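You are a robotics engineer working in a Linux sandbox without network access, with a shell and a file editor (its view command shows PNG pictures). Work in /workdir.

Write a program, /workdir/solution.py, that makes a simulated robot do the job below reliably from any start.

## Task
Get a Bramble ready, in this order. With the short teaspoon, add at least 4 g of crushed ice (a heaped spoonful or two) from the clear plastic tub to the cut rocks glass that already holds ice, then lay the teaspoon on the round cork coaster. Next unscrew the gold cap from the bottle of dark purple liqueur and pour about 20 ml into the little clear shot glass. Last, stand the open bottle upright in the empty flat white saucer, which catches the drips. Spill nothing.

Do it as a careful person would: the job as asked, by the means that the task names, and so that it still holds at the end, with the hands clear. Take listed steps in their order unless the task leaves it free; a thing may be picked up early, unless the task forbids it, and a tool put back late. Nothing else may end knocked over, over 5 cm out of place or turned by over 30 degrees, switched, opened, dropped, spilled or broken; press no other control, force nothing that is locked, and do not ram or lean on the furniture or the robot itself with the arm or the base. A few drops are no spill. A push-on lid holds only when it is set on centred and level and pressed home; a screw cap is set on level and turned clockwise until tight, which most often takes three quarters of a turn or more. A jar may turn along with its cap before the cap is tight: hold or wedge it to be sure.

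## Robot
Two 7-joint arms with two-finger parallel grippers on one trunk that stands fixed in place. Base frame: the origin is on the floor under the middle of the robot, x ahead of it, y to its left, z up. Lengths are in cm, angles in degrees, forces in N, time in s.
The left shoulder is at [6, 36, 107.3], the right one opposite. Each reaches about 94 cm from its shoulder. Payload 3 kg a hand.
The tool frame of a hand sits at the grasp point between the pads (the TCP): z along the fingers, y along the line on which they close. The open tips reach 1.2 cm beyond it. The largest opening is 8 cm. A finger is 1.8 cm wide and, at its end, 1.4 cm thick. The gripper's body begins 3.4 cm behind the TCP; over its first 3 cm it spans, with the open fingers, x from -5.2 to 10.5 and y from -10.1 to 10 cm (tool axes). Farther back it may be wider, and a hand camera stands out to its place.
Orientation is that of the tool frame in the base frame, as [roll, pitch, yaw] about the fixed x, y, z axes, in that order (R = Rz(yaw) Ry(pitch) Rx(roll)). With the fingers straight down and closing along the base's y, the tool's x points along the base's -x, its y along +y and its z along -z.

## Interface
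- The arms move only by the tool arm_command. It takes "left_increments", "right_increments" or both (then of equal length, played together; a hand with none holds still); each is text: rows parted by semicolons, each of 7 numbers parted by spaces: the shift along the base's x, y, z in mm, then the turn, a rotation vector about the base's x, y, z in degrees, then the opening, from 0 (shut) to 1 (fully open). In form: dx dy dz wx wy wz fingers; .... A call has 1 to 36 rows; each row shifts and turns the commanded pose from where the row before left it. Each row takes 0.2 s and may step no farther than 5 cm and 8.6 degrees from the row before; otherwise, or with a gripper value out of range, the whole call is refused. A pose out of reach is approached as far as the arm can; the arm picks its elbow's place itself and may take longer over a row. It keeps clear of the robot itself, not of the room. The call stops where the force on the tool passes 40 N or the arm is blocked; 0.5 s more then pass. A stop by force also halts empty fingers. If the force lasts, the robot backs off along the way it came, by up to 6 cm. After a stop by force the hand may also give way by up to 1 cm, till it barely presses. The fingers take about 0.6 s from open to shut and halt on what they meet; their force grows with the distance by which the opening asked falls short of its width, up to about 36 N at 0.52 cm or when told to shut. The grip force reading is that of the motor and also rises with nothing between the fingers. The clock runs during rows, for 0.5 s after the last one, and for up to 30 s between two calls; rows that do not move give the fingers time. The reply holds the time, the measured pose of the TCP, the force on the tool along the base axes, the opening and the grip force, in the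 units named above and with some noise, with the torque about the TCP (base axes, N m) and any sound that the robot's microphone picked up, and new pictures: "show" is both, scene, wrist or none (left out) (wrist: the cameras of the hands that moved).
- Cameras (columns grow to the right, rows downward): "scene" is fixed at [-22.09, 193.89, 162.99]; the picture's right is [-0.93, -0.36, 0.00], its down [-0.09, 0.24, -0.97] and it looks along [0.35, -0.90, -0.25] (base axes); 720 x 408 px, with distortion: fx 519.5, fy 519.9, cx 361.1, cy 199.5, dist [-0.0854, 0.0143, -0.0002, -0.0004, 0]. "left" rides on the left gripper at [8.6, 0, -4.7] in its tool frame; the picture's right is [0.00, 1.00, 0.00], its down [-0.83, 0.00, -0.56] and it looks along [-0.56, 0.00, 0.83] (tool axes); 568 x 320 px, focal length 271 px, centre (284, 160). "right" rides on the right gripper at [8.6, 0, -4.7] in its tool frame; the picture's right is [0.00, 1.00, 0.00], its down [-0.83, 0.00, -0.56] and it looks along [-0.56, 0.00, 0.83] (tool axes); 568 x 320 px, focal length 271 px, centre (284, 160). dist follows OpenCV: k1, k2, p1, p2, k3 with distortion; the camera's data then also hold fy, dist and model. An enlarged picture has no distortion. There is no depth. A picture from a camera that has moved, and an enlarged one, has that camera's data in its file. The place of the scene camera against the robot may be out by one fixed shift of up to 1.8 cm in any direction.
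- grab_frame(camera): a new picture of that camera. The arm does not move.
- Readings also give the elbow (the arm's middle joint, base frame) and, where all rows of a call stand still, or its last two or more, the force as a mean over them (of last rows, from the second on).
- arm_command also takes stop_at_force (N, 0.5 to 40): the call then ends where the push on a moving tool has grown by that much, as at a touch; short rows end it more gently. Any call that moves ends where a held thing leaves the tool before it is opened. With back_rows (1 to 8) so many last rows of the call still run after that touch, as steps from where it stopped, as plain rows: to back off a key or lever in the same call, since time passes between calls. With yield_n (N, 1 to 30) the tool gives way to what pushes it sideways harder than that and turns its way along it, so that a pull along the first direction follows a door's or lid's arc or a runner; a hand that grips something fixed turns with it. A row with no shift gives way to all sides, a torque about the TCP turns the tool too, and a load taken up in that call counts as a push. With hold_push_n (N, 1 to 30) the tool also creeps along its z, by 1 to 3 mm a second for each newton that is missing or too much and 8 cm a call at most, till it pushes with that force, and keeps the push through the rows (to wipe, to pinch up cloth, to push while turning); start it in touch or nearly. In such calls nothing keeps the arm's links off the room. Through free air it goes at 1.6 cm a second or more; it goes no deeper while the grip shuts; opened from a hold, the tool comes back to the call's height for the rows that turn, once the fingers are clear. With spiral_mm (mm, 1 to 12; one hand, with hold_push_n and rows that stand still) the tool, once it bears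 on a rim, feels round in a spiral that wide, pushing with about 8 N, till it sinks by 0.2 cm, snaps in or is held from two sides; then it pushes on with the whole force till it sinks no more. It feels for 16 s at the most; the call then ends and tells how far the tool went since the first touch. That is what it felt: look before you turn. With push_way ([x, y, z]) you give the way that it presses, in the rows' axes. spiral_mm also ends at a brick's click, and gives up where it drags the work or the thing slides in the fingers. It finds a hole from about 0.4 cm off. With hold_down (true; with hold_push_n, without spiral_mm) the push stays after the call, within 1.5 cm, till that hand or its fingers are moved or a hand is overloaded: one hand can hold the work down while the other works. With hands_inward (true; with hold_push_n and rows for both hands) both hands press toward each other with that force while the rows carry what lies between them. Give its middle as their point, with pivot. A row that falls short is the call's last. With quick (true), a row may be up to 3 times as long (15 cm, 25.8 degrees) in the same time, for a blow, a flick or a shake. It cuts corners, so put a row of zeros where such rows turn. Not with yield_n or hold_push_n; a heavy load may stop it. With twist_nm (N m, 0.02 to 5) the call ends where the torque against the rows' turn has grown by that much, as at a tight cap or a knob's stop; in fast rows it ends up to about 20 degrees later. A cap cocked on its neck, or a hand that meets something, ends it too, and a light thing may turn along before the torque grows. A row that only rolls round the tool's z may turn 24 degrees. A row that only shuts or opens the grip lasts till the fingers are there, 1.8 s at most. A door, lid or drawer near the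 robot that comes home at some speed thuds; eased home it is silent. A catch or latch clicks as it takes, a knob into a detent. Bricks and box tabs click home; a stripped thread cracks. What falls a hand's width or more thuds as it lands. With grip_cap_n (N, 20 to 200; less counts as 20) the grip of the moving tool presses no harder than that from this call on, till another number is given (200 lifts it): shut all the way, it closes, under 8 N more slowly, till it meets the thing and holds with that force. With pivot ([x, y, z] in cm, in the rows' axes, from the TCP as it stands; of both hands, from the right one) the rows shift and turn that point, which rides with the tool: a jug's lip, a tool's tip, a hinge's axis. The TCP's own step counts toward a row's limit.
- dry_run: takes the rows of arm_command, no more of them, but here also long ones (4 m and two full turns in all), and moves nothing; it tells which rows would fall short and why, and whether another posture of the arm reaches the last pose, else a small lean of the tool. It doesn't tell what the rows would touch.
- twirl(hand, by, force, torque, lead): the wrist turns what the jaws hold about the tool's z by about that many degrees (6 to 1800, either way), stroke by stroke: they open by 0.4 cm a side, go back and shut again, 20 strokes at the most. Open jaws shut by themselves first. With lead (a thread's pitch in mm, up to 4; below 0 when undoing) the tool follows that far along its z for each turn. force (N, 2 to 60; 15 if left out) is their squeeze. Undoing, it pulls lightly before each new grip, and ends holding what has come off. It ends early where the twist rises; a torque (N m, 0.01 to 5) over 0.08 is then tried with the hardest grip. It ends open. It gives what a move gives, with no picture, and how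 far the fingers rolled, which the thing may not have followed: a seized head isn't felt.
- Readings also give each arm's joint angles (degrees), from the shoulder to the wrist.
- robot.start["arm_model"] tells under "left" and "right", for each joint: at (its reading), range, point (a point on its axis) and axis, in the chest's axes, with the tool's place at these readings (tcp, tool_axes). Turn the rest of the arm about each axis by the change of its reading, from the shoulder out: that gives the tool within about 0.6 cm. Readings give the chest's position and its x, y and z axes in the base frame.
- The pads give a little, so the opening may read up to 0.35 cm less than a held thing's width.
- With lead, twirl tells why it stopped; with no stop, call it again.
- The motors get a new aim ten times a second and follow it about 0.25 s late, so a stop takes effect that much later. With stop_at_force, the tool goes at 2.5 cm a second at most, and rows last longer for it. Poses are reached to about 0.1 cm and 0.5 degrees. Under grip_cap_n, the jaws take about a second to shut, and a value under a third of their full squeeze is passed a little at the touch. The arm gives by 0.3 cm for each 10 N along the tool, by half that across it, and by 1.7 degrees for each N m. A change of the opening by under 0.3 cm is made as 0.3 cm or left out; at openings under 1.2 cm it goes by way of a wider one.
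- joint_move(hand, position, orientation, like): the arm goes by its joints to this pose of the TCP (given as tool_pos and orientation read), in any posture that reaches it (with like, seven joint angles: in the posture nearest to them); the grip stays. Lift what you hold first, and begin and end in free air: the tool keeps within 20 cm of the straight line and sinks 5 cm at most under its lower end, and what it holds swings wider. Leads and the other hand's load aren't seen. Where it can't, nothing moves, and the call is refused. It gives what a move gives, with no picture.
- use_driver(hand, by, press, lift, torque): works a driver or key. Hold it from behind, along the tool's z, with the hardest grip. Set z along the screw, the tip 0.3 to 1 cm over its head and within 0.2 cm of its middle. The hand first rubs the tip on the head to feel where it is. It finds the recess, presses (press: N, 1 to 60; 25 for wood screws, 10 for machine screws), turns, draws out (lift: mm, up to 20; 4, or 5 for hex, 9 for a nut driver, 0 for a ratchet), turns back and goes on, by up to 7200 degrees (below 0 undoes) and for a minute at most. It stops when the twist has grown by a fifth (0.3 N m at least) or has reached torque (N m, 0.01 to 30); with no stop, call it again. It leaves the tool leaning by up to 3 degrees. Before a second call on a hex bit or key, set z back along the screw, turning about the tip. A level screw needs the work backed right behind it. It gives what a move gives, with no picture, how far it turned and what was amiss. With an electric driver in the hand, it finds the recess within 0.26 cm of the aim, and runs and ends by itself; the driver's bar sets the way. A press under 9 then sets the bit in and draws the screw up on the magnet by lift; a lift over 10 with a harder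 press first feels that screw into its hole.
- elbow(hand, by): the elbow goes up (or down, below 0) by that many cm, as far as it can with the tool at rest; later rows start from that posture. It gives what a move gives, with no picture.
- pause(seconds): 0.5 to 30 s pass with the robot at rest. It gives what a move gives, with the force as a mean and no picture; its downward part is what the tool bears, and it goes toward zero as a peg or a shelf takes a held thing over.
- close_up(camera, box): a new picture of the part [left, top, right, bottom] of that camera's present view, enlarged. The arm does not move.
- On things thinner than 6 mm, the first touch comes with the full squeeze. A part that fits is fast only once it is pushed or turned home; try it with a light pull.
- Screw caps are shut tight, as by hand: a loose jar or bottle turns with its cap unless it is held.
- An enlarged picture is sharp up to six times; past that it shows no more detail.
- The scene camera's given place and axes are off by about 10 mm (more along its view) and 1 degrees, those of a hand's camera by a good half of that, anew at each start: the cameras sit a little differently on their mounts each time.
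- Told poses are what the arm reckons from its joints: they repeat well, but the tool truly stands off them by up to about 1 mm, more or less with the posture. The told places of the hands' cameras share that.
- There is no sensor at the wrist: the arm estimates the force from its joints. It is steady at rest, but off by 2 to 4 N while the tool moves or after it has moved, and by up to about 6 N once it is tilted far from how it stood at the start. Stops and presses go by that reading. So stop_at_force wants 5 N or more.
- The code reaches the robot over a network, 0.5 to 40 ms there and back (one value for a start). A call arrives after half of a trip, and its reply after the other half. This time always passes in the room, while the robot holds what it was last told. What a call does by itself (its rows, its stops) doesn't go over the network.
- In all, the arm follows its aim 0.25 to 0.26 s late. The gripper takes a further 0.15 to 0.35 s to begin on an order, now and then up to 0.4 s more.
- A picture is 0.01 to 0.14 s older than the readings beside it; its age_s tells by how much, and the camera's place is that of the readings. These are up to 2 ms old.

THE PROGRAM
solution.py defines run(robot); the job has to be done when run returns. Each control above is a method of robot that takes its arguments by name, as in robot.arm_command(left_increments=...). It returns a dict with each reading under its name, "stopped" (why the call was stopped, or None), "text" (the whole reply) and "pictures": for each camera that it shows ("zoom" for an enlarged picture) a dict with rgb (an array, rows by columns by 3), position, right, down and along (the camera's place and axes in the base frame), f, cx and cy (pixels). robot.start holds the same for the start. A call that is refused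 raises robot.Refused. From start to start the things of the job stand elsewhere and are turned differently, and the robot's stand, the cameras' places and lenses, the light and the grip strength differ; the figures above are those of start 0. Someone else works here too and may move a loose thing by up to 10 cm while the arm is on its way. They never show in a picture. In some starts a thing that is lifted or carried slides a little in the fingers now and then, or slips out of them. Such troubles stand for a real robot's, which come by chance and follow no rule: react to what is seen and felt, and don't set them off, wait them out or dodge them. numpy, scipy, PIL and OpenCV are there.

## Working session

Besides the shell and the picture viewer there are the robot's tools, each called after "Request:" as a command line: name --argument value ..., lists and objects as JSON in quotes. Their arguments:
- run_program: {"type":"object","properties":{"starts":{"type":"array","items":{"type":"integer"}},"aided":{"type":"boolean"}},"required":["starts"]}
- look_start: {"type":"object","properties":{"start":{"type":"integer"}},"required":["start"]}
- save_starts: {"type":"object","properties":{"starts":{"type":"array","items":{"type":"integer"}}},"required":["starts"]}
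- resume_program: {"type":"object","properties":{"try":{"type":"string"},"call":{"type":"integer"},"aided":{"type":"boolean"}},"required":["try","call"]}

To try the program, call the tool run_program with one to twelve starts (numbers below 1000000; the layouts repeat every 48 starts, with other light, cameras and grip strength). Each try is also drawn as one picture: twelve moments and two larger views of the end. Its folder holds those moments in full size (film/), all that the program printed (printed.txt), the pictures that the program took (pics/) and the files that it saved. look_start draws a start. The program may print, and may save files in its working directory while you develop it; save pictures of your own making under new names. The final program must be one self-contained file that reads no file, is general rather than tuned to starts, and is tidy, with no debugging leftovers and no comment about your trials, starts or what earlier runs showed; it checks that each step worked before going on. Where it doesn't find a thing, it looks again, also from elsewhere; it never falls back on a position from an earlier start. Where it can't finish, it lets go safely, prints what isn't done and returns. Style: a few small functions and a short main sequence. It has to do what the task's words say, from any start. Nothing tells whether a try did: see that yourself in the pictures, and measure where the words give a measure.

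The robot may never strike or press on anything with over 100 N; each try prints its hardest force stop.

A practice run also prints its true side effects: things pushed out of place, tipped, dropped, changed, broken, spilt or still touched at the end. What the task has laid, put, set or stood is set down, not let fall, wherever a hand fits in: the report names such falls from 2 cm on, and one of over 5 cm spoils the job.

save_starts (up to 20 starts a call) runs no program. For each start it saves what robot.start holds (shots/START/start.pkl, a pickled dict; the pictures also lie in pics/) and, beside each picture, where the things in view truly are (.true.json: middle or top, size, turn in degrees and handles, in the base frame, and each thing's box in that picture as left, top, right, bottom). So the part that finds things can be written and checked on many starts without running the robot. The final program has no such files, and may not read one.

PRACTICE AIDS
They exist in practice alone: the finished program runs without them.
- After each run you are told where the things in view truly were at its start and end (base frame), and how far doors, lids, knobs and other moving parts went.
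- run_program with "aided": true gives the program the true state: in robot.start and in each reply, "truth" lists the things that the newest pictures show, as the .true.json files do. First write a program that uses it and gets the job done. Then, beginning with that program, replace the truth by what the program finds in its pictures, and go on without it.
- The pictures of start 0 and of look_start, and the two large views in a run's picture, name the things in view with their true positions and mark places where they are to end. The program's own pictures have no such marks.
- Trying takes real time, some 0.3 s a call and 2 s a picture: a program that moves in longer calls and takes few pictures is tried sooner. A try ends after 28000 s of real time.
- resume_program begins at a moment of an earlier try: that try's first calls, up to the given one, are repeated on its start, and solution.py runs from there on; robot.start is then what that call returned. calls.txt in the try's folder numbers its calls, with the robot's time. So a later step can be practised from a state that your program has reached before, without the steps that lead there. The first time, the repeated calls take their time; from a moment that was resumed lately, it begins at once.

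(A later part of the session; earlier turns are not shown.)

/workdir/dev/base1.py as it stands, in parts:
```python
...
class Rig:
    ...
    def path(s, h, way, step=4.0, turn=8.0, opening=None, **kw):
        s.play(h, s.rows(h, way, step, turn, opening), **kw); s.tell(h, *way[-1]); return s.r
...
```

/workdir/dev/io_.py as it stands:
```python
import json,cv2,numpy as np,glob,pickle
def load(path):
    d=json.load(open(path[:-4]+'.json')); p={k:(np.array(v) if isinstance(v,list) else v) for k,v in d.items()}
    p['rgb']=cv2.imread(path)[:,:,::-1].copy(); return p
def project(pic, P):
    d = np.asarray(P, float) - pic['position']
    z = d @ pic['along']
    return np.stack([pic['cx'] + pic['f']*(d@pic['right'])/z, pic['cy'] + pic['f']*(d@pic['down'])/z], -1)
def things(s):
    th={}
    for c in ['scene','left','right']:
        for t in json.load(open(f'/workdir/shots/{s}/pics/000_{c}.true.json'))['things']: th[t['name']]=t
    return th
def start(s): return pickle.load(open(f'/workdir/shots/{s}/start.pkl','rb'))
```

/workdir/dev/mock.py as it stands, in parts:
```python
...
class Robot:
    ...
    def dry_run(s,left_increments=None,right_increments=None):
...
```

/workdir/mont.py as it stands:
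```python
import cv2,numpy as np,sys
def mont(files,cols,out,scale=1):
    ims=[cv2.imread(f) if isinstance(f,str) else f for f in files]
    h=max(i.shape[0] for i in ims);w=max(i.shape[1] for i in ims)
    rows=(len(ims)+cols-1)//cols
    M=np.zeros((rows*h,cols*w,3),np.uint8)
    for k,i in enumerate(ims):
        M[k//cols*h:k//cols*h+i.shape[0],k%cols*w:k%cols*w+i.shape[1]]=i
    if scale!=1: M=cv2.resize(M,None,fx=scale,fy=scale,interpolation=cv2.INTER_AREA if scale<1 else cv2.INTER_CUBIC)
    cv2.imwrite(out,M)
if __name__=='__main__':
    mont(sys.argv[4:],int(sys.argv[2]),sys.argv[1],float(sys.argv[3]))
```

Request:
run_program --starts '[1,3,4,8,12,13,21,26]' --aided true

```text
start 1: the program ran to its end; ended at 137 s after 123 calls; force stops 0; side effects: spilled 7 ml or g; teaspoon is still touched; something was spilt; picture: runs/016_start1/film.png
truly, at the start (base frame, cm): teaspoon middle [50.2, 23.5, 90.7], turned 144.0 degrees; ice tub middle [67.0, 30.0, 94.3], turned 90.0 degrees; cut rocks glass middle [61.1, 10.9, 94.8], turned 101.0 degrees; spare coaster middle [57.8, 48.7, 90.3], turned 105.0 degrees; blackberry liqueur bottle middle [47.0, -4.4, 101.1], turned -173.0 degrees; shot glass middle [56.1, -4.7, 93.0], turned 146.0 degrees; lemon slice dish middle [57.3, -41.1, 90.9], turned -113.0 degrees; lid middle [47.0, -4.4, 111.6], turned -173.0 degrees
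truly, at the end (base frame, cm): teaspoon middle [64.5, 11.2, 104.8], turned -179.0 degrees; ice tub middle [67.0, 30.0, 94.3], turned 90.0 degrees; cut rocks glass middle [61.1, 10.9, 94.8], turned 100.0 degrees; spare coaster middle [57.8, 48.7, 90.3], turned 105.0 degrees; blackberry liqueur bottle middle [47.0, -4.4, 101.1], turned -173.0 degrees; shot glass middle [56.1, -4.7, 93.0], turned 146.0 degrees; lemon slice dish middle [57.3, -41.1, 90.9], turned -113.0 degrees; bar mat middle [88.8, 23.0, 90.5], turned 90.0 degrees; spirit measure middle [79.5, -12.5, 95.4], turned 90.0 degrees; ice scoop middle [92.3, 27.8, 93.3], turned -96.0 degrees; steel shaker middle [84.5, -22.5, 99.8], turned 90.0 degrees; stemmed bell jigger middle [88.5, 42.3, 97.3], turned 90.0 degrees; lemon half middle [53.0, -70.0, 94.0], turned 140.0 degrees; bar spoon middle [76.6, -29.5, 91.4], turned 91.0 degrees; small shaker tin middle [97.5, -16.5, 97.4], turned 90.0 degrees; lemon half middle [59.0, -61.5, 94.0], turned -170.0 degrees
== survey 0.0 real 0
{'teaspoon': (50.2, 23.5, 144.0), 'tub': (67.0, 30.0, 90.0), 'rocks glass': (61.1, 10.9, 0), 'coaster': (57.8, 48.7, 0), 'bottle': (47.0, -4.4, 0), 'shot glass': (56.1, -4.7, 0), 'saucer': (57.3, -41.1, 0)}
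== add_ice 23.8 real 53
relief [5.2 5.6 6.  6.2 5.8 5.4 4.6 4.2 3.8 3.4 2.4 2.4 2.4 2.4 2.4]
  ** MOVED teaspoon [50.2, 23.5, 90.7] -> [51.9, 30.9, 90.7] 148.0 18 t 39.0 hands [49.45, 24.08, 96.5] [40.35, -60.13, 132.02] last picture (37.4, array([ 49.3,  24.1, 104.6]))
  in hand teaspoon off [-0.1 -0.2 -0. ] tilt 6 (thought 0) yaw 146 (147) w 0.42 t 54.5
  in hand teaspoon off [ 0.  -0.   0.1] tilt 13 (thought 0) yaw 83 (85) w 0.61 t 83.8
  in hand teaspoon off [ 0.  -0.1 -0. ] tilt 13 (thought 0) yaw -93 (-90) w 0.57 t 113.8
  in hand teaspoon off [ 0.  -0.1 -0. ] tilt 13 (thought 0) yaw -93 (-90) w 0.57 t 113.8
Setback: the left arm did not get there: it fell short.
Setback: the left arm did not get there: it fell short.
Setback: the left arm did not get there: it fell short.
Setback: the left arm did not get there: it fell short.
GAVE UP
== end 137.2 real 310

start 3: the program ran to its end; ended at 299 s after 261 calls; force stops 0; side effects: none; picture: runs/016_start3/film.png
truly, at the start (base frame, cm): teaspoon middle [51.8, 19.4, 90.7], turned -89.0 degrees; ice tub middle [67.0, 25.0, 94.3], turned 90.0 degrees; cut rocks glass middle [67.2, 8.2, 94.8], turned -180.0 degrees; spare coaster middle [56.3, 42.8, 90.3], turned -62.0 degrees; blackberry liqueur bottle middle [62.0, -19.7, 101.1], turned 141.0 degrees; shot glass middle [53.7, 3.1, 93.0], turned 38.0 degrees; lemon slice dish middle [56.5, -41.6, 90.9], turned 2.0 degrees; lid middle [62.0, -19.7, 111.6], turned 141.0 degrees; steel shaker middle [84.5, -27.5, 99.8], turned 90.0 degrees; spirit measure middle [79.5, -17.5, 95.4], turned 90.0 degrees; bar spoon middle [76.6, -34.5, 91.4], turned 91.0 degrees
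truly, at the end (base frame, cm): teaspoon middle [55.9, 43.3, 91.2], turned -60.0 degrees; ice tub middle [67.0, 25.0, 94.3], turned 90.0 degrees; cut rocks glass middle [67.2, 8.2, 94.8], turned -180.0 degrees; spare coaster middle [56.3, 42.8, 90.3], turned -62.0 degrees; blackberry liqueur bottle middle [56.6, -41.7, 101.6], turned 86.0 degrees; shot glass middle [53.7, 3.1, 93.0], turned 38.0 degrees; lemon slice dish middle [56.5, -41.6, 90.9], turned 2.0 degrees; lemon half middle [53.0, -75.0, 94.0], turned 140.0 degrees; lemon half middle [59.0, -66.5, 94.0], turned -170.0 degrees
truly, parts that move: top bar drawer unit drawer slides from 0 (shut) to 475 (open) mm: 0 at the start, 0 to 0 on the way, 0 at the end
== survey 0.0 real 0
{'teaspoon': (51.8, 19.4, -89.0), 'tub': (67.0, 25.0, 90.0), 'rocks glass': (67.2, 8.2, 0), 'coaster': (56.3, 42.8, 0), 'bottle': (62.0, -19.7, 0), 'shot glass': (53.7, 3.1, 0), 'saucer': (56.5, -41.6, 0)}
== add_ice 20.6 real 41
relief [4.8 5.2 5.6 6.2 6.4 5.8 5.2 4.6 4.4 4.  3.8 2.8 2.6 2.6 2.6]
  in hand teaspoon off [ 0.   0.1 -0. ] tilt 0 (thought 0) yaw -89 (-89) w 2.76 t 42.7
  in hand teaspoon off [-0.  0.  0.] tilt 3 (thought 0) yaw -88 (-89) w 0.6 t 72.5
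  in hand teaspoon off [0.  0.  0.1] tilt 3 (thought 0) yaw -89 (-90) w 0.6 t 99.4
  in hand teaspoon off [ 0.  0. -0.] tilt 3 (thought 0) yaw -89 (-90) w 0.6 t 99.4
  in hand teaspoon off [ 0. -0. -0.] tilt 3 (thought 0) yaw -90 (-90) w 0.6 t 125.9
== lay_spoon 125.9 real 294
  in hand teaspoon off [ 0. -0. -0.] tilt 3 (thought 0) yaw -90 (-90) w 0.6 t 125.9
== uncap 145.6 real 314
  in hand bottle off [ 0.  -0.  -0.2] tilt 0 (thought 0) yaw 141 (75) w 5.91 t 158.8
  in hand bottle off [-0.  -0.1 -0.2] tilt 0 (thought 0) yaw 141 (75) w 5.91 t 164.7
  in hand bottle off [ 0.  -0.1 -0.1] tilt 0 (thought 0) yaw 141 (75) w 5.91 t 169.2
  stop: twirl it has come off its thread and is still held t 198.1
== put_cap_away 200.2 real 417
== pour 219.6 real 459
  in hand bottle off [ 0.1  0.  -0.2] tilt 70 (thought 70) yaw -159 (119) w 5.91 t 242.1
  in hand bottle off [ 0.1  0.  -0.2] tilt 70 (thought 70) yaw -159 (119) w 5.91 t 242.1
pour 87.0:0.03/0.05/0.0 87.2:0.16/0.11/2.7 87.2:0.28/0.09/17.2 final (np.float64(0.3039228635583146), np.float32(0.0789543), 0)
  in hand bottle off [ 0.1 -0.  -0.1] tilt 82 (thought 82) yaw -154 (119) w 5.91 t 257.3
== stand_bottle 267.3 real 635
  in hand bottle off [-0.   0.  -0.1] tilt 0 (thought 0) yaw 86 (20) w 5.91 t 277.8
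== end 298.5 real 682

start 4: the program ran to its end; ended at 102 s after 93 calls; force stops 0; side effects: spilled 6 ml or g; teaspoon is still touched; something was spilt; picture: runs/016_start4/film.png
truly, at the start (base frame, cm): teaspoon middle [58.5, 17.9, 90.7], turned -95.0 degrees; ice tub middle [72.0, 25.0, 94.3], turned 90.0 degrees; cut rocks glass middle [67.4, 2.0, 94.8], turned 37.0 degrees; spare coaster middle [57.5, 39.7, 90.3], turned 163.0 degrees; blackberry liqueur bottle middle [73.2, -19.6, 101.1], turned 167.0 degrees; shot glass middle [60.5, -12.5, 93.0], turned -45.0 degrees; lemon slice dish middle [54.4, -40.3, 90.9], turned 92.0 degrees; lid middle [73.2, -19.6, 111.6], turned 167.0 degrees; steel shaker middle [89.5, -27.5, 99.8], turned 90.0 degrees; bar spoon middle [81.6, -34.5, 91.4], turned 91.0 degrees; spirit measure middle [84.5, -17.5, 95.4], turned 90.0 degrees
truly, at the end (base frame, cm): teaspoon middle [70.2, 5.2, 105.4], turned -138.0 degrees; ice tub middle [72.0, 25.0, 94.3], turned 90.0 degrees; cut rocks glass middle [67.4, 2.0, 94.8], turned 37.0 degrees; spare coaster middle [57.5, 39.7, 90.3], turned 163.0 degrees; blackberry liqueur bottle middle [73.2, -19.6, 101.1], turned 167.0 degrees; shot glass middle [60.5, -12.5, 93.0], turned -45.0 degrees; lemon slice dish middle [54.4, -40.3, 90.9], turned 92.0 degrees; bar mat middle [93.8, 18.0, 90.5], turned 90.0 degrees; spirit measure middle [84.5, -17.5, 95.4], turned 90.0 degrees; ice scoop middle [97.3, 22.8, 93.3], turned -96.0 degrees; stemmed bell jigger middle [93.5, 37.3, 97.3], turned 90.0 degrees; steel shaker middle [89.5, -27.5, 99.8], turned 90.0 degrees; bar spoon middle [81.6, -34.5, 91.4], turned 91.0 degrees; small shaker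 tin middle [102.5, -21.5, 97.4], turned 90.0 degrees; bar mat middle [94.8, -27.3, 90.5], turned 90.0 degrees; lemon half middle [58.0, -75.0, 94.0], turned 140.0 degrees
== survey 0.0 real 0
{'teaspoon': (58.5, 17.9, -95.0), 'tub': (72.0, 25.0, 90.0), 'rocks glass': (67.4, 2.0, 0), 'coaster': (57.5, 39.7, 0), 'bottle': (73.2, -19.6, 0), 'shot glass': (60.5, -12.5, 0), 'saucer': (54.4, -40.3, 0)}
== add_ice 24.7 real 45
relief [3.4 3.8 4.6 4.8 4.8 4.6 4.  3.6 3.2 2.8 1.8 1.8 1.8 1.8 1.8]
  in hand teaspoon off [0.  0.  0.1] tilt 0 (thought 0) yaw -95 (-95) w 2.74 t 48.5
  in hand teaspoon off [0.  0.1 0. ] tilt 2 (thought 0) yaw -75 (-74) w 0.61 t 79.0
Setback: the left arm did not get there: it fell short.
Setback: the left arm did not get there: it fell short.
Setback: the left arm did not get there: it fell short.
Setback: the left arm did not get there: it fell short.
GAVE UP
== end 102.1 real 214

start 8: the program ran to its end; ended at 269 s after 234 calls; force stops 0; side effects: liqueur is still touched; picture: runs/016_start8/film.png
truly, at the start (base frame, cm): teaspoon middle [46.9, -29.2, 90.7], turned -168.0 degrees; ice tub middle [65.0, -36.8, 94.3], turned 45.0 degrees; cut rocks glass middle [47.7, -46.3, 94.8], turned 54.0 degrees; spare coaster middle [63.1, -14.2, 90.3], turned -33.0 degrees; blackberry liqueur bottle middle [25.2, -52.3, 101.1], turned -161.0 degrees; shot glass middle [37.2, -44.1, 93.0], turned -124.0 degrees; lemon slice dish middle [9.0, -83.3, 90.9], turned -159.0 degrees; lid middle [25.2, -52.3, 111.6], turned -161.0 degrees; spirit measure middle [43.8, -75.7, 95.4], turned 45.0 degrees; steel shaker middle [40.3, -86.3, 99.8], turned 45.0 degrees
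truly, at the end (base frame, cm): teaspoon middle [63.2, -13.4, 91.2], turned -100.0 degrees; ice tub middle [65.1, -36.8, 94.3], turned 45.0 degrees; cut rocks glass middle [47.7, -46.3, 94.8], turned 54.0 degrees; spare coaster middle [63.1, -14.4, 90.3], turned -33.0 degrees; blackberry liqueur bottle middle [8.9, -83.2, 104.3], turned 86.0 degrees; shot glass middle [37.2, -44.1, 93.0], turned -124.0 degrees; lemon slice dish middle [9.0, -83.3, 90.9], turned -159.0 degrees; lemon half middle [-5.3, -95.8, 94.0], turned 145.0 degrees; bar spoon middle [29.8, -85.6, 91.4], turned 46.0 degrees; juice beaker middle [2.1, -109.6, 94.3], turned 45.0 degrees; lemon half middle [-15.6, -97.6, 94.0], turned 95.0 degrees; wooden board middle [-13.1, -100.1, 91.1], turned 48.0 degrees; steel shaker middle [40.3, -86.3, 99.8], turned 45.0 degrees; spirit measure middle [43.8, -75.7, 95.4], turned 45.0 degrees; lemon half middle [-16.6, -108.5, 94.0], turned 45.0 degrees; bar mat middle [44.2, -89.8, 90.5], turned 45.0 degrees
truly, parts that move: kitchen scale tare button slides from 0 (shut) to 2 (open) mm: -0 at the start, -0 to -0 on the way, -0 at the end
== survey 0.0 real 0
{'teaspoon': (46.9, -29.2, -168.0), 'tub': (65.0, -36.8, 45.0), 'rocks glass': (47.7, -46.3, 0), 'coaster': (63.1, -14.2, 0), 'bottle': (25.2, -52.3, 0), 'shot glass': (37.2, -44.1, 0), 'saucer': (9.0, -83.3, 0)}
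== add_ice 27.6 real 53
relief [5.2 5.6 6.  6.6 6.4 6.  5.4 5.  4.6 4.4 3.6 3.2 3.2 3.2 3.2]
  in hand teaspoon off [-0. -0.  0.] tilt 1 (thought 1) yaw -168 (-167) w 0.59 t 48.0
  in hand teaspoon off [-0.1  0.  -0.1] tilt 6 (thought 0) yaw -115 (-115) w 0.53 t 74.7
  in hand teaspoon off [-0.1  0.  -0.1] tilt 6 (thought 0) yaw -115 (-115) w 0.53 t 74.7
  in hand teaspoon off [-0.3  0.  -0.3] tilt 4 (thought 0) yaw -135 (-135) w 0.56 t 101.7
== lay_spoon 101.7 real 272
  in hand teaspoon off [-0.3  0.  -0.3] tilt 4 (thought 0) yaw -135 (-135) w 0.56 t 101.7
== uncap 121.4 real 313
  in hand bottle off [ 0.   0.  -0.2] tilt 0 (thought 0) yaw -161 (75) w 5.94 t 134.7
  in hand bottle off [-0.1  0.  -0.4] tilt 2 (thought 0) yaw -154 (75) w 5.84 t 144.8
  in hand bottle off [-0.1  0.  -0.5] tilt 2 (thought 0) yaw -154 (75) w 5.84 t 150.7
  stop: twirl it has come off its thread and is still held t 179.6
== put_cap_away 181.8 real 426
== pour 200.7 real 465
  in hand bottle off [-0.1  0.  -0.4] tilt 71 (thought 70) yaw -180 (74) w 5.84 t 229.2
  in hand bottle off [-0.1  0.  -0.4] tilt 71 (thought 70) yaw -180 (74) w 5.84 t 229.2
pour 85.0:0.01/0.04/0.0 85.2:0.09/0.09/6.2 85.2:0.18/0.12/11.5 85.2:0.18/0.14/8.1 85.4:0.22/0.22/3.8 85.6:0.28/0.24/7.0 85.6:0.34/0.23/9.9 85.6:0.40/0.23/12.7 85.6:0.43/0.24/15.1 85.6:0.43/0.24/17.6 final (np.float64(0.4401003830405495), np.float32(0.23156306), np.float64(17.19906089396162))
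  in hand bottle off [-0.1  0.  -0.4] tilt 82 (thought 81) yaw 172 (77) w 5.84 t 247.3
== stand_bottle 257.8 real 683
Setback: the saucer is not to be found.
Setback: the saucer is not to be found.
Setback: the saucer is not to be found.
Setback: the saucer is not to be found.
GAVE UP
== end 268.8 real 705

start 12: the program ran to its end; ended at 289 s after 250 calls; force stops 0; side effects: liqueur is still touched; picture: runs/016_start12/film.png
truly, at the start (base frame, cm): teaspoon middle [59.4, 31.9, 90.7], turned 123.0 degrees; ice tub middle [75.0, 29.9, 94.3], turned -91.0 degrees; cut rocks glass middle [73.6, 12.6, 94.8], turned 88.0 degrees; spare coaster middle [63.3, 49.9, 90.3], turned -19.0 degrees; blackberry liqueur bottle middle [79.4, -18.3, 101.1], turned 15.0 degrees; shot glass middle [64.4, 2.5, 93.0], turned 134.0 degrees; lemon slice dish middle [65.2, -40.6, 90.9], turned -1.0 degrees; lid middle [79.4, -18.3, 111.6], turned 15.0 degrees; steel shaker middle [94.5, -22.5, 99.8], turned 90.0 degrees; spirit measure middle [89.5, -12.5, 95.4], turned 90.0 degrees; bar spoon middle [86.6, -29.5, 91.4], turned 91.0 degrees
truly, at the end (base frame, cm): teaspoon middle [62.5, 51.4, 91.2], turned -134.0 degrees; ice tub middle [75.0, 29.9, 94.3], turned -91.0 degrees; cut rocks glass middle [73.6, 12.6, 94.8], turned 88.0 degrees; spare coaster middle [63.3, 49.9, 90.3], turned -19.0 degrees; blackberry liqueur bottle middle [65.2, -40.6, 103.7], turned -20.0 degrees; shot glass middle [64.4, 2.5, 93.0], turned 134.0 degrees; lemon slice dish middle [65.2, -40.6, 90.9], turned -1.0 degrees; lemon half middle [69.0, -61.5, 94.0], turned -170.0 degrees; bar spoon middle [86.6, -29.5, 91.4], turned 91.0 degrees; lemon half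 middle [63.0, -70.0, 94.0], turned 140.0 degrees; wooden board middle [66.5, -70.0, 91.1], turned 93.0 degrees; juice beaker middle [84.0, -66.0, 94.3], turned 90.0 degrees; steel shaker middle [94.5, -22.5, 99.8], turned 90.0 degrees; spirit measure middle [89.5, -12.5, 95.4], turned 90.0 degrees; lemon half middle [70.0, -78.5, 94.0], turned 90.0 degrees; bar mat middle [99.8, -22.2, 90.5], turned 90.0 degrees
== survey 0.0 real 0
{'teaspoon': (59.4, 31.9, 123.0), 'tub': (75.0, 29.9, -91.0), 'rocks glass': (73.6, 12.6, 0), 'coaster': (63.3, 49.9, 0), 'bottle': (79.4, -18.3, 0), 'shot glass': (64.4, 2.5, 0), 'saucer': (65.2, -40.6, 0)}
== add_ice 24.3 real 44
relief [4.2 4.4 4.8 4.8 4.2 3.6 3.2 2.8 2.4 1.4 1.4 1.4 1.4 1.4 1.6]
  in hand teaspoon off [-0.  -0.1 -0. ] tilt 2 (thought 0) yaw 123 (123) w 0.46 t 47.6
  in hand teaspoon off [ 0.1 -0.  -0.1] tilt 13 (thought 0) yaw 80 (81) w 0.57 t 79.1
  in hand teaspoon off [ 0.  -0.3 -0.5] tilt 89 (thought 0) yaw 20 (29) w 0.14 t 107.8
  in hand teaspoon off [ 0.  -0.3 -0.5] tilt 89 (thought 0) yaw 20 (29) w 0.14 t 107.8
  in hand teaspoon off [ 0.1 -0.  -0. ] tilt 90 (thought 0) yaw 60 (69) w 0.14 t 135.9
== lay_spoon 135.9 real 283
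  in hand teaspoon off [ 0.1 -0.  -0. ] tilt 90 (thought 0) yaw 60 (69) w 0.14 t 135.9
  ** MOVED teaspoon [63.6, 50.4, 91.5] -> [62.5, 51.4, 91.2] -134.0 18 t 149.5 hands [65.03, 52.38, 92.86] [40.35, -60.18, 132.04] last picture (145.2, array([65. , 52.3, 96.7]))
== uncap 155.2 real 314
  in hand bottle off [-0.  -0.  -0.1] tilt 0 (thought 0) yaw 15 (-15) w 5.94 t 169.4
  in hand bottle off [ 0.  -0.  -0.6] tilt 0 (thought 0) yaw 12 (-15) w 5.94 t 178.2
  in hand bottle off [ 0.   0.  -0.6] tilt 0 (thought 0) yaw 12 (-15) w 5.94 t 182.8
  stop: twirl it has come off its thread and is still held t 208.0
== put_cap_away 210.1 real 410
== pour 227.3 real 449
  in hand bottle off [-0.  -0.  -0.6] tilt 70 (thought 70) yaw 72 (15) w 5.94 t 251.2
  in hand bottle off [-0.  -0.  -0.6] tilt 70 (thought 70) yaw 72 (15) w 5.94 t 251.2
pour 86.5:0.01/0.04/0.0 86.7:0.05/0.08/0.0 86.9:0.16/0.22/11.1 86.9:0.19/0.25/14.3 86.9:0.22/0.19/15.1 87.1:0.26/0.24/17.2 87.1:0.26/0.25/19.8 final (np.float64(0.2538634262316735), np.float32(0.24435613), np.float64(20.223386632761194))
  in hand bottle off [-0.1 -0.  -0.6] tilt 82 (thought 82) yaw 90 (12) w 5.94 t 268.6
== stand_bottle 278.2 real 639
Setback: the saucer is not to be found.
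Setback: the saucer is not to be found.
Setback: the saucer is not to be found.
Setback: the saucer is not to be found.
GAVE UP
== end 289.2 real 662

start 13: the program ran to its end; ended at 75 s after 76 calls; force stops 0; side effects: teaspoon is still touched; picture: runs/016_start13/film.png
truly, at the start (base frame, cm): teaspoon middle [51.3, 24.0, 90.7], turned -86.0 degrees; ice tub middle [72.0, 30.0, 94.3], turned 90.0 degrees; cut rocks glass middle [66.0, 14.2, 94.8], turned -177.0 degrees; spare coaster middle [54.2, 38.7, 90.3], turned -164.0 degrees; blackberry liqueur bottle middle [68.0, -10.6, 101.1], turned 23.0 degrees; shot glass middle [56.3, 7.8, 93.0], turned 65.0 degrees; lemon slice dish middle [58.6, -38.8, 90.9], turned 173.0 degrees; lid middle [68.0, -10.6, 111.6], turned 23.0 degrees
truly, at the end (base frame, cm): teaspoon middle [69.9, 16.8, 105.7], turned -150.0 degrees; ice tub middle [72.0, 30.0, 94.3], turned 90.0 degrees; cut rocks glass middle [66.0, 14.2, 94.8], turned -177.0 degrees; spare coaster middle [54.2, 38.7, 90.3], turned -164.0 degrees; blackberry liqueur bottle middle [68.0, -10.6, 101.1], turned 23.0 degrees; shot glass middle [56.3, 7.8, 93.0], turned 65.0 degrees; lemon slice dish middle [58.6, -38.8, 90.9], turned 173.0 degrees; bar mat middle [93.8, 23.0, 90.5], turned 90.0 degrees; ice scoop middle [97.3, 27.8, 93.3], turned -96.0 degrees; stemmed bell jigger middle [93.5, 42.3, 97.3], turned 90.0 degrees; blackberry middle [85.5, 53.7, 92.4], turned -30.0 degrees; blackberry middle [83.1, 55.1, 92.4], turned -72.0 degrees; copper measure middle [95.0, 50.5, 93.8], turned 90.0 degrees; blackberry middle [87.9, 55.1, 92.5], turned 39.0 degrees; lemon half middle [58.0, -70.0, 94.0], turned 140.0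 degrees; blackberry middle [85.5, 56.5, 92.4], turned 150.0 degrees
== survey 0.0 real 0
{'teaspoon': (51.3, 24.0, -86.0), 'tub': (72.0, 30.0, 90.0), 'rocks glass': (66.0, 14.2, 0), 'coaster': (54.2, 38.7, 0), 'bottle': (68.0, -10.6, 0), 'shot glass': (56.3, 7.8, 0), 'saucer': (58.6, -38.8, 0)}
== add_ice 21.9 real 46
relief [5.2 5.6 6.2 6.4 6.  5.6 5.  4.6 4.2 3.8 3.  3.  2.8 2.8 2.8]
  in hand teaspoon off [ 0.  0. -0.] tilt 0 (thought 0) yaw -87 (-86) w 0.59 t 44.4
  in hand teaspoon off [-0.4 -0.  -0.3] tilt 8 (thought 0) yaw -150 (-150) w 0.58 t 71.5
  in hand teaspoon off [-0.4 -0.  -0.4] tilt 8 (thought 0) yaw -150 (-150) w 0.58 t 71.5
Setback: the left arm did not get there: it fell short.
Setback: the left arm did not get there: it fell short.
Setback: the left arm did not get there: it fell short.
Setback: the left arm did not get there: it fell short.
GAVE UP
== end 74.9 real 202

start 21: the program ran to its end; ended at 250 s after 224 calls; force stops 0; side effects: liqueur is still touched; picture: runs/016_start21/film.png
truly, at the start (base frame, cm): teaspoon middle [48.4, 17.1, 90.7], turned -75.0 degrees; ice tub middle [65.8, 21.2, 94.3], turned -91.0 degrees; cut rocks glass middle [68.0, 6.3, 94.8], turned -174.0 degrees; spare coaster middle [51.4, 40.0, 90.3], turned -36.0 degrees; blackberry liqueur bottle middle [66.9, -17.2, 101.1], turned 111.0 degrees; shot glass middle [60.8, -5.4, 93.0], turned 25.0 degrees; lemon slice dish middle [51.6, -39.7, 90.9], turned -64.0 degrees; lid middle [66.9, -17.2, 111.6], turned 111.0 degrees; spirit measure middle [79.5, -17.5, 95.4], turned 90.0 degrees
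truly, at the end (base frame, cm): teaspoon middle [52.0, 40.2, 91.2], turned -160.0 degrees; ice tub middle [65.8, 21.2, 94.3], turned -91.0 degrees; cut rocks glass middle [68.0, 6.3, 94.8], turned -174.0 degrees; spare coaster middle [51.4, 40.0, 90.3], turned -37.0 degrees; blackberry liqueur bottle middle [51.6, -39.7, 104.6], turned 112.0 degrees; shot glass middle [60.8, -5.4, 93.0], turned 25.0 degrees; lemon slice dish middle [51.6, -39.7, 90.9], turned -64.0 degrees; bar spoon middle [76.6, -34.5, 91.4], turned 91.0 degrees; lemon half middle [59.0, -66.5, 94.0], turned -170.0 degrees; steel shaker middle [84.5, -27.5, 99.8], turned 90.0 degrees; lemon half middle [53.0, -75.0, 94.0], turned 140.0 degrees; spirit measure middle [79.5, -17.5, 95.4], turned 90.0 degrees; wooden board middle [56.5, -75.0, 91.1], turned 93.0 degrees; juice beaker middle [74.0, -71.0, 94.3], turned 90.0 degrees; bar mat middle [89.8, -27.3, 90.5], turned 90.0 degrees
truly, parts that move: top bar drawer unit drawer slides from 0 (shut) to 475 (open) mm: 0 at the start, 0 to 0 on the way, 0 at the end
== survey 0.0 real 0
{'teaspoon': (48.4, 17.1, -75.0), 'tub': (65.8, 21.2, -91.0), 'rocks glass': (68.0, 6.3, 0), 'coaster': (51.4, 40.0, 0), 'bottle': (66.9, -17.2, 0), 'shot glass': (60.8, -5.4, 0), 'saucer': (51.6, -39.7, 0)}
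== add_ice 22.5 real 45
relief [4.4 4.8 5.4 5.4 5.  4.4 4.  3.4 3.2 2.2 2.2 2.2 2.2 2.2 2.2]
  in hand teaspoon off [ 0.   0.1 -0. ] tilt 3 (thought 0) yaw -75 (-75) w 0.6 t 43.8
  in hand teaspoon off [-0.1  0.   0. ] tilt 3 (thought 0) yaw 29 (29) w 0.6 t 74.7
  in hand teaspoon off [-0.1  0.   0. ] tilt 3 (thought 0) yaw 29 (29) w 0.6 t 74.7
  in hand teaspoon off [-0.   0.1  0. ] tilt 3 (thought 0) yaw 69 (69) w 0.6 t 100.4
== lay_spoon 100.4 real 287
  in hand teaspoon off [-0.   0.1  0. ] tilt 3 (thought 0) yaw 69 (69) w 0.6 t 100.4
== uncap 120.6 real 326
  in hand bottle off [ 0.   0.  -0.2] tilt 0 (thought 0) yaw 111 (45) w 5.92 t 134.5
  in hand bottle off [-0.  -0.  -0.1] tilt 0 (thought 0) yaw 131 (65) w 5.92 t 140.0
  in hand bottle off [ 0.  -0.  -0.1] tilt 0 (thought 0) yaw 131 (65) w 5.92 t 144.6
  stop: twirl it has come off its thread and is still held t 173.3
== put_cap_away 175.4 real 428
== pour 193.7 real 467
  in hand bottle off [-0.  -0.  -0.2] tilt 70 (thought 70) yaw -174 (105) w 5.92 t 216.6
  in hand bottle off [-0.  -0.  -0.2] tilt 70 (thought 70) yaw -174 (105) w 5.92 t 216.6
pour 87.0:0.01/0.04/0.0 87.2:0.14/0.13/2.4 87.2:0.22/0.14/13.5 final (np.float64(0.25201426495839385), np.float32(0.14947566), np.float64(15.522175975307837))
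  in hand bottle off [ 0.   0.1 -0.2] tilt 82 (thought 82) yaw -168 (105) w 5.92 t 232.0
== stand_bottle 241.2 real 647
Setback: the saucer is not to be found.
Setback: the saucer is not to be found.
Setback: the saucer is not to be found.
Setback: the saucer is not to be found.
GAVE UP
== end 250.3 real 665

start 26: the program ran to its end; ended at 130 s after 112 calls; force stops 0; side effects: spilled 7 ml or g; teaspoon is still touched; something was spilt; picture: runs/016_start26/film.png
truly, at the start (base frame, cm): teaspoon middle [57.1, 19.9, 90.7], turned 122.0 degrees; ice tub middle [72.0, 25.0, 94.3], turned 90.0 degrees; cut rocks glass middle [68.0, 7.9, 94.8], turned 7.0 degrees; spare coaster middle [57.0, 43.8, 90.3], turned -33.0 degrees; blackberry liqueur bottle middle [67.5, -12.5, 101.1], turned 168.0 degrees; shot glass middle [58.4, 3.0, 93.0], turned 11.0 degrees; lemon slice dish middle [61.1, -31.0, 90.9], turned -21.0 degrees; lid middle [67.5, -12.5, 111.6], turned 168.0 degrees
truly, at the end (base frame, cm): teaspoon middle [70.7, 10.8, 105.7], turned -141.0 degrees; ice tub middle [72.0, 25.0, 94.3], turned 90.0 degrees; cut rocks glass middle [68.0, 7.9, 94.8], turned 7.0 degrees; spare coaster middle [57.0, 43.8, 90.3], turned -33.0 degrees; blackberry liqueur bottle middle [67.5, -12.5, 101.1], turned 168.0 degrees; shot glass middle [58.4, 3.0, 93.0], turned 11.0 degrees; lemon slice dish middle [61.1, -31.0, 90.9], turned -21.0 degrees; lid middle [67.5, -12.5, 111.6], turned 168.0 degrees; bar mat middle [93.8, 18.0, 90.5], turned 90.0 degrees; ice scoop middle [97.3, 22.9, 93.3], turned -96.0 degrees; stemmed bell jigger middle [93.5, 37.3, 97.3], turned 90.0 degrees; spirit measure middle [84.5, -17.5, 95.4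], turned 90.0 degrees; blackberry middle [85.5, 48.7, 92.4], turned -30.0 degrees; blackberry middle [83.1, 50.1, 92.4], turned -72.0 degrees; copper measure middle [95.0, 45.5, 93.8], turned 90.0 degrees; blackberry middle [87.9, 50.1, 92.5], turned 39.0 degrees
== survey 0.0 real 0
{'teaspoon': (57.1, 19.9, 122.0), 'tub': (72.0, 25.0, 90.0), 'rocks glass': (68.0, 7.9, 0), 'coaster': (57.0, 43.8, 0), 'bottle': (67.5, -12.5, 0), 'shot glass': (58.4, 3.0, 0), 'saucer': (61.1, -31.0, 0)}
== add_ice 21.7 real 46
relief [4.4 4.8 5.2 5.8 5.8 5.2 4.6 4.4 4.  3.6 2.6 2.4 2.4 2.4 2.6]
  in hand teaspoon off [-0. -0. -0.] tilt 2 (thought 0) yaw 122 (122) w 0.48 t 45.2
  in hand teaspoon off [ 0.  -0.1  0. ] tilt 2 (thought 1) yaw 81 (82) w 0.6 t 75.7
  in hand teaspoon off [ 0.   0.1 -0. ] tilt 2 (thought 0) yaw -90 (-90) w 0.6 t 105.4
  in hand teaspoon off [ 0.   0.1 -0. ] tilt 2 (thought 0) yaw -90 (-90) w 0.6 t 105.4
Setback: the left arm did not get there: it fell short.
Setback: the left arm did not get there: it fell short.
Setback: the left arm did not get there: it fell short.
Setback: the left arm did not get there: it fell short.
GAVE UP
== end 130.2 real 321
```

```bash
cd /workdir; for s in 1 4 13 26; do tail -14 runs/016_start$s/calls.txt | tr '\n' ';' | cut -c1-400; echo; done; ls runs/016_start4 runs/016_start4/film; python3 mont.py v/a.png 2 1 $(ls runs/016_start{1,4,13,26}/film/* | grep -E "12|11" | tail -8 | awk 'NR%2==0')
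```

```text
110 118.8 s arm_command;111 118.8 s grab_frame;112 120.7 s arm_command;113 120.7 s grab_frame;114 121.9 s arm_command;115 126.0 s arm_command;116 128.6 s arm_command;117 128.8 s dry_run;118 131.8 s arm_command;119 131.8 s grab_frame;120 134.8 s arm_command;121 135.5 s arm_command;122 136.5 s arm_command;123 137.2 s arm_command;

80 84.7 s arm_command;81 84.7 s grab_frame;82 86.5 s arm_command;83 86.5 s grab_frame;84 87.8 s arm_command;85 92.0 s arm_command;86 94.5 s arm_command;87 94.8 s dry_run;88 97.7 s arm_command;89 97.8 s grab_frame;90 99.6 s arm_command;91 100.3 s arm_command;92 101.2 s arm_command;93 102.1 s arm_command;

63 57.2 s arm_command;64 59.7 s arm_command;65 60.0 s dry_run;66 62.1 s arm_command;67 62.1 s grab_frame;68 67.5 s arm_command;69 68.7 s pause;70 71.5 s arm_command;71 71.5 s grab_frame;72 71.6 s grab_frame;73 72.4 s arm_command;74 73.3 s arm_command;75 74.1 s arm_command;76 74.9 s arm_command;

99 110.8 s arm_command;100 110.8 s grab_frame;101 112.6 s arm_command;102 112.6 s grab_frame;103 114.0 s arm_command;104 118.1 s arm_command;105 121.0 s arm_command;106 121.2 s dry_run;107 124.3 s arm_command;108 124.3 s grab_frame;109 126.4 s arm_command;110 127.4 s arm_command;111 128.4 s arm_command;112 130.2 s arm_command;

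runs/016_start4:
calls.txt
film
film.png
pics
printed.txt
shots.pkl
solution.py

runs/016_start4/film:
00_0s.png
01_11s.png
02_16s.png
03_29s.png
04_34s.png
05_45s.png
06_50s.png
07_61s.png
08_69s.png
09_83s.png
10_92s.png
11_102s.png
```

View /workdir/runs/016_start4/film.png

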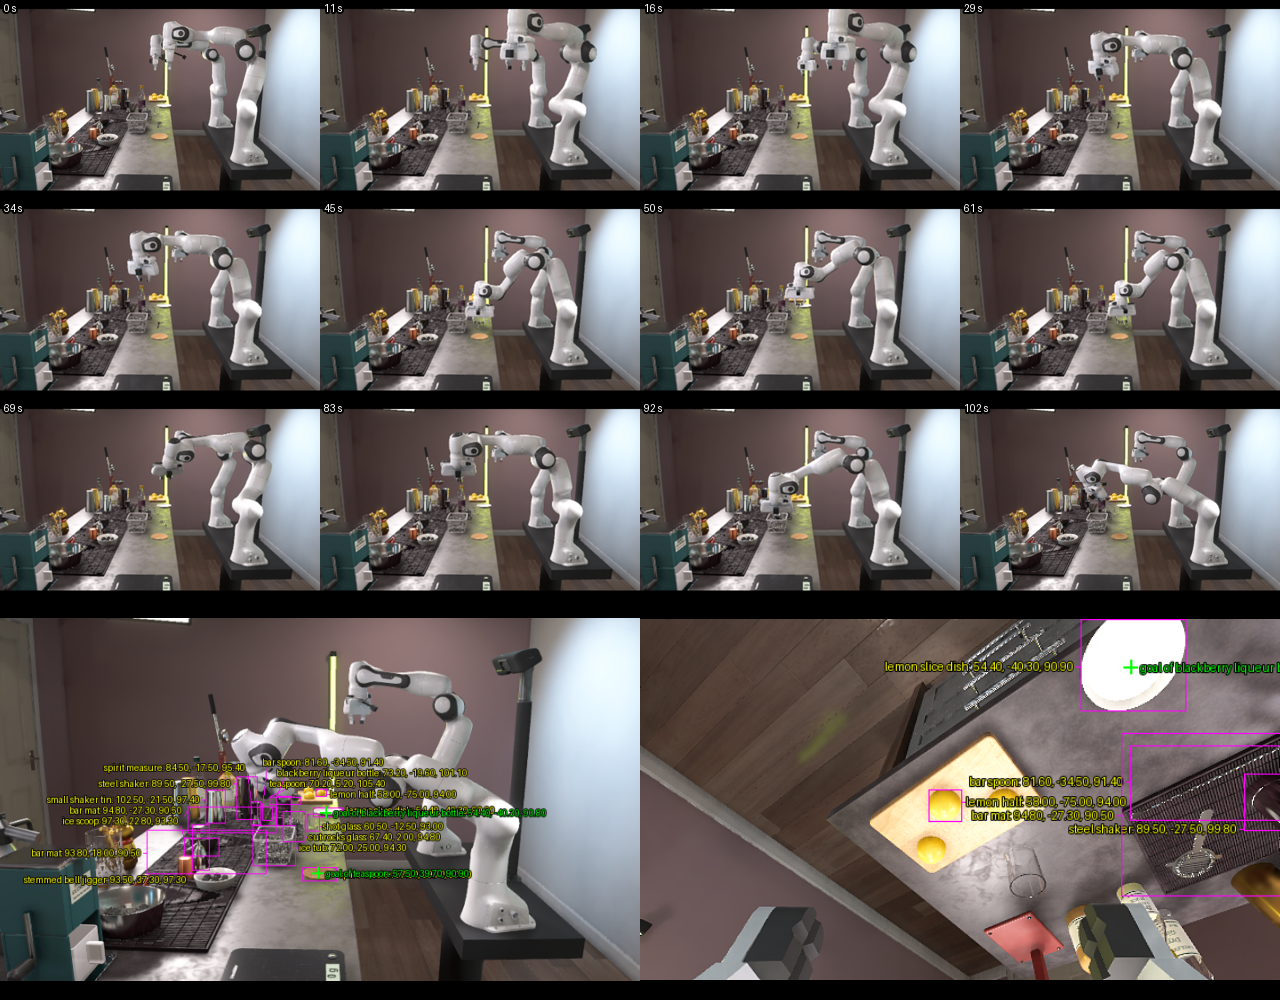

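```bash
cd /workdir && for s in 4 13 16 21; do python3 dev/mock.py -v $s | cut -c1-220 | tail -6; done; python3 - <<'E'
import sys; sys.path.insert(0,'dev')
from io_ import start
print(start(4)['arm_model']['left']['range'])
E
```

```text
  plan take_spoon left 43/46 end [58.1 13.3 91.5] q [ 23.  18.   4. 118. -20.  51. -55.] ease [ 2.1  4.  49.1 56.   3.6] cpu 0.2
  plan put_aside left 48/90 end [55.7 10.4 91.5] q [ 24.  19.   6. 116. -15.  57. -35.] ease [ 2.6  4.  46.6 58.2  3.4] cpu 0.9
  plan take_spoon left 0/46 end [53.9 17.1 91.7] q [-15.   7.  33. 140.  65.  29.  65.] ease [ 2.4  2.1 53.6 20.   3. ] cpu 0.9
  plan scoop left 3/24 end [ 72.   27.4 103.5] q [  8.  24. -11.  95.  44.  70.  69.] ease [ 0.9 11.  57.  22.2  3.1] cpu 0.3
  plan tip_into_glass left 52/119 end [ 67.9   2.8 109.6] q [ 66.  36. -39.  77. -21.  76.  98.] ease [ 0.9 13.9 37.5 20.6  2.9] cpu 0.3
4 FAIL Setback('the left arm did not get there: it fell short') ['add_ice:167', 'tip_into_glass:154', 'follow:316']
  plan tip_into_glass left 51/119 end [ 66.7  14.8 109.6] q [ 45.   9. -20. 111. -47.  52.  94.] ease [ 0.9 13.9 50.3 25.2  3.4] cpu 0.2
  plan FAILED rise left 3 [  9.   57.4  -3.   34.4  25.9 116.3  42.5]
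     n 3 finite 1 bad [0 0 0 0 2] e.g. [  8.8  57.9  -2.7  33.1  25.9 116.9  42.9] [ 2.8 14.6 64.9 27.1  0.5]
     n 1 finite 1 bad [0 0 0 0 0] e.g. [  8.6  58.5  -2.3  31.5  25.8 117.7  43.4] [ 2.9 14.9 65.1 25.5  0.4]
     n 1 finite 0 bad [0 0 0 0 1] e.g. [  8.4  59.3  -1.8  29.8  25.6 118.6  43.9] [ 3.  15.1 65.3 23.8  0.2]
13 FAIL Setback('the left arm did not get there: it fell short') ['add_ice:165', 'scoop:133', 'approach:13', 'reach:329', 'rise:325', 'follow:316']
  plan take_spoon left 8/46 end [56.  28.  91.5] q [  7.  13.   2. 124.   2.  58.   7.] ease [ 2.8  4.  57.3 50.1  3.9] cpu 0.3
  plan put_aside left 45/51 end [55.  25.9 91.5] q [ 12.   5.   1. 139. -26.  34. -84.] ease [ 2.4  4.  54.8 35.2  3.7] cpu 1.0
  plan take_spoon left 0/46 end [53.3 23.  91.7] q [ 20.   6.   4. 138. -55.  46. -53.] ease [ 2.7  2.1 49.9 35.8  4.3] cpu 0.7
  plan scoop left 3/24 end [ 72.   32.3 103.5] q [ 2. 24. -9. 94. 42. 73. 67.] ease [ 0.9 11.  58.6 26.   3.1] cpu 0.2
  plan tip_into_glass left 51/119 end [ 67.4  12.8 109.6] q [ 48.  12. -21. 107. -45.  53.  93.] ease [ 0.9 13.9 48.8 25.6  3.3] cpu 0.1
16 FAIL Setback('the left arm did not get there: it fell short') ['add_ice:167', 'tip_into_glass:152', 'follow:316']
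  plan park right 0/3 end [ 40.4 -60.1 132. ] q [-24. -22.  -8. 104.  -3.  97.   3.] ease [31.2 42.7 55.6 69.7  4.4] cpu 0.0
  plan take_spoon left 0/46 end [47.8 19.3 91.7] q [-28.  -4.  46. 151.  75.  34.  58.] ease [ 2.3  2.1 49.4 23.   3.2] cpu 0.6
  plan scoop left 3/24 end [ 65.8  18.9 103.5] q [ 22.  23.   5.  93. -34.  82. -54.] ease [ 0.9 11.  50.  65.7  2.9] cpu 0.3
  plan tip_into_glass left 52/119 end [ 67.5   5.5 109.6] q [  -4.   34.   28.   76.   26.   83. -106.] ease [ 0.9 13.9 37.1 65.4  3. ] cpu 0.2
21 FAIL Setback('the left arm did not get there: it fell short') ['add_ice:167', 'tip_into_glass:154', 'follow:316']
[[-164.0, 164.0], [-99.0, 99.0], [-164.0, 164.0], [6.0, 174.0], [-164.0, 164.0], [-33.0, 179.0], [-209.0, 119.0]]
```

```bash
cd /workdir && cat > dev/e9.py <<'E'
def run(robot):
    r=robot.start
    print({k:v for k,v in r.items() if 'left' in k or k in('stopped',)})
    print(r['text'][:600])
    print(robot.dry_run(left_increments='0 0 10 0 0 0 0')['text'])
E
cp dev/e9.py solution.py
```

```text
(no output)
```

Request:
resume_program --try "016_start4" --call 90

```text
start 4: the program ran to its end; ended at 100 s after 1 calls; force stops 0; side effects: spilled 5 ml or g; teaspoon is still touched; something was spilt; picture: runs/017_start4/film.png
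truly, at the start (base frame, cm): teaspoon middle [58.5, 17.9, 90.7], turned -95.0 degrees; ice tub middle [72.0, 25.0, 94.3], turned 90.0 degrees; cut rocks glass middle [67.4, 2.0, 94.8], turned 37.0 degrees; spare coaster middle [57.5, 39.7, 90.3], turned 163.0 degrees; blackberry liqueur bottle middle [73.2, -19.6, 101.1], turned 167.0 degrees; shot glass middle [60.5, -12.5, 93.0], turned -45.0 degrees; lemon slice dish middle [54.4, -40.3, 90.9], turned 92.0 degrees; lid middle [73.2, -19.6, 111.6], turned 167.0 degrees; steel shaker middle [89.5, -27.5, 99.8], turned 90.0 degrees; bar spoon middle [81.6, -34.5, 91.4], turned 91.0 degrees; spirit measure middle [84.5, -17.5, 95.4], turned 90.0 degrees
truly, at the end (base frame, cm): teaspoon middle [70.7, 4.9, 103.0], turned -139.0 degrees; ice tub middle [72.0, 25.0, 94.3], turned 90.0 degrees; cut rocks glass middle [67.4, 2.0, 94.8], turned 37.0 degrees; spare coaster middle [57.5, 39.7, 90.3], turned 163.0 degrees; blackberry liqueur bottle middle [73.2, -19.6, 101.1], turned 167.0 degrees; shot glass middle [60.5, -12.5, 93.0], turned -45.0 degrees; lemon slice dish middle [54.4, -40.3, 90.9], turned 92.0 degrees; lid middle [73.2, -19.6, 111.6], turned 167.0 degrees; bar mat middle [93.8, 18.0, 90.5], turned 90.0 degrees; spirit measure middle [84.5, -17.5, 95.4], turned 90.0 degrees; ice scoop middle [97.3, 22.8, 93.3], turned -96.0 degrees; stemmed bell jigger middle [93.5, 37.3, 97.3], turned 90.0 degrees; steel shaker middle [89.5, -27.5, 99.8], turned 90.0 degrees; bar spoon middle [81.6, -34.5, 91.4], turned 91.0 degrees; small shaker tin middle [102.5, -21.5, 97.4], turned 90.0 degrees; bar mat middle [94.8, -27.3, 90.5], turned 90.0 degrees
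{'stopped': None, 'left_tool_pos': [72.41, 6.45, 104.0], 'left_orientation': [180.0, -36.0, -138.5], 'left_contact_force': [1.0, -1.2, 1.2], 'left_ft_torque': [0.15, -0.23, 0.03], 'left_width': 0.61, 'left_grip_force': 34.8, 'left_joint angles': [10.6, 65.4, 17.1, 22.9, 16.8, 109.9, 65.3], 'left_elbow': [37.0, 27.71, 113.3], 'left hand out of reach, approached as far as the arm can': 'row 5 (row 5: the arm is stretched; short by 0.4 cm and 3.0 degrees)', "left joints allow a turn about the tool's z of": [280.0, -50.0]}
time: 99.6
left_tool_pos: [72.41, 6.45, 104.0]
left_orientation: [180.0, -36.0, -138.5]
left_contact_force: [1.0, -1.2, 1.2]
left_ft_torque: [0.15, -0.23, 0.03]
left_width: 0.61
left_grip_force: 34.8
left_joint angles: [10.6, 65.4, 17.1, 22.9, 16.8, 109.9, 65.3]
left_elbow: [37.0, 27.71, 113.3]
left hand out of reach, approached as far as the arm can: row 5 (row 5: the arm is stretched; short by 0.4 cm and 3.0 degrees)
right_tool_pos: [40.39, -60.2, 132.05]
right_orientation: [179.7, -0.2, 145.0]
right_contact_force: [1.2, 0.1, -1.4]
right_ft_torque: [-0.01, 0.14, 0.05]
right_width: 8.02
right
every row is in reach
```

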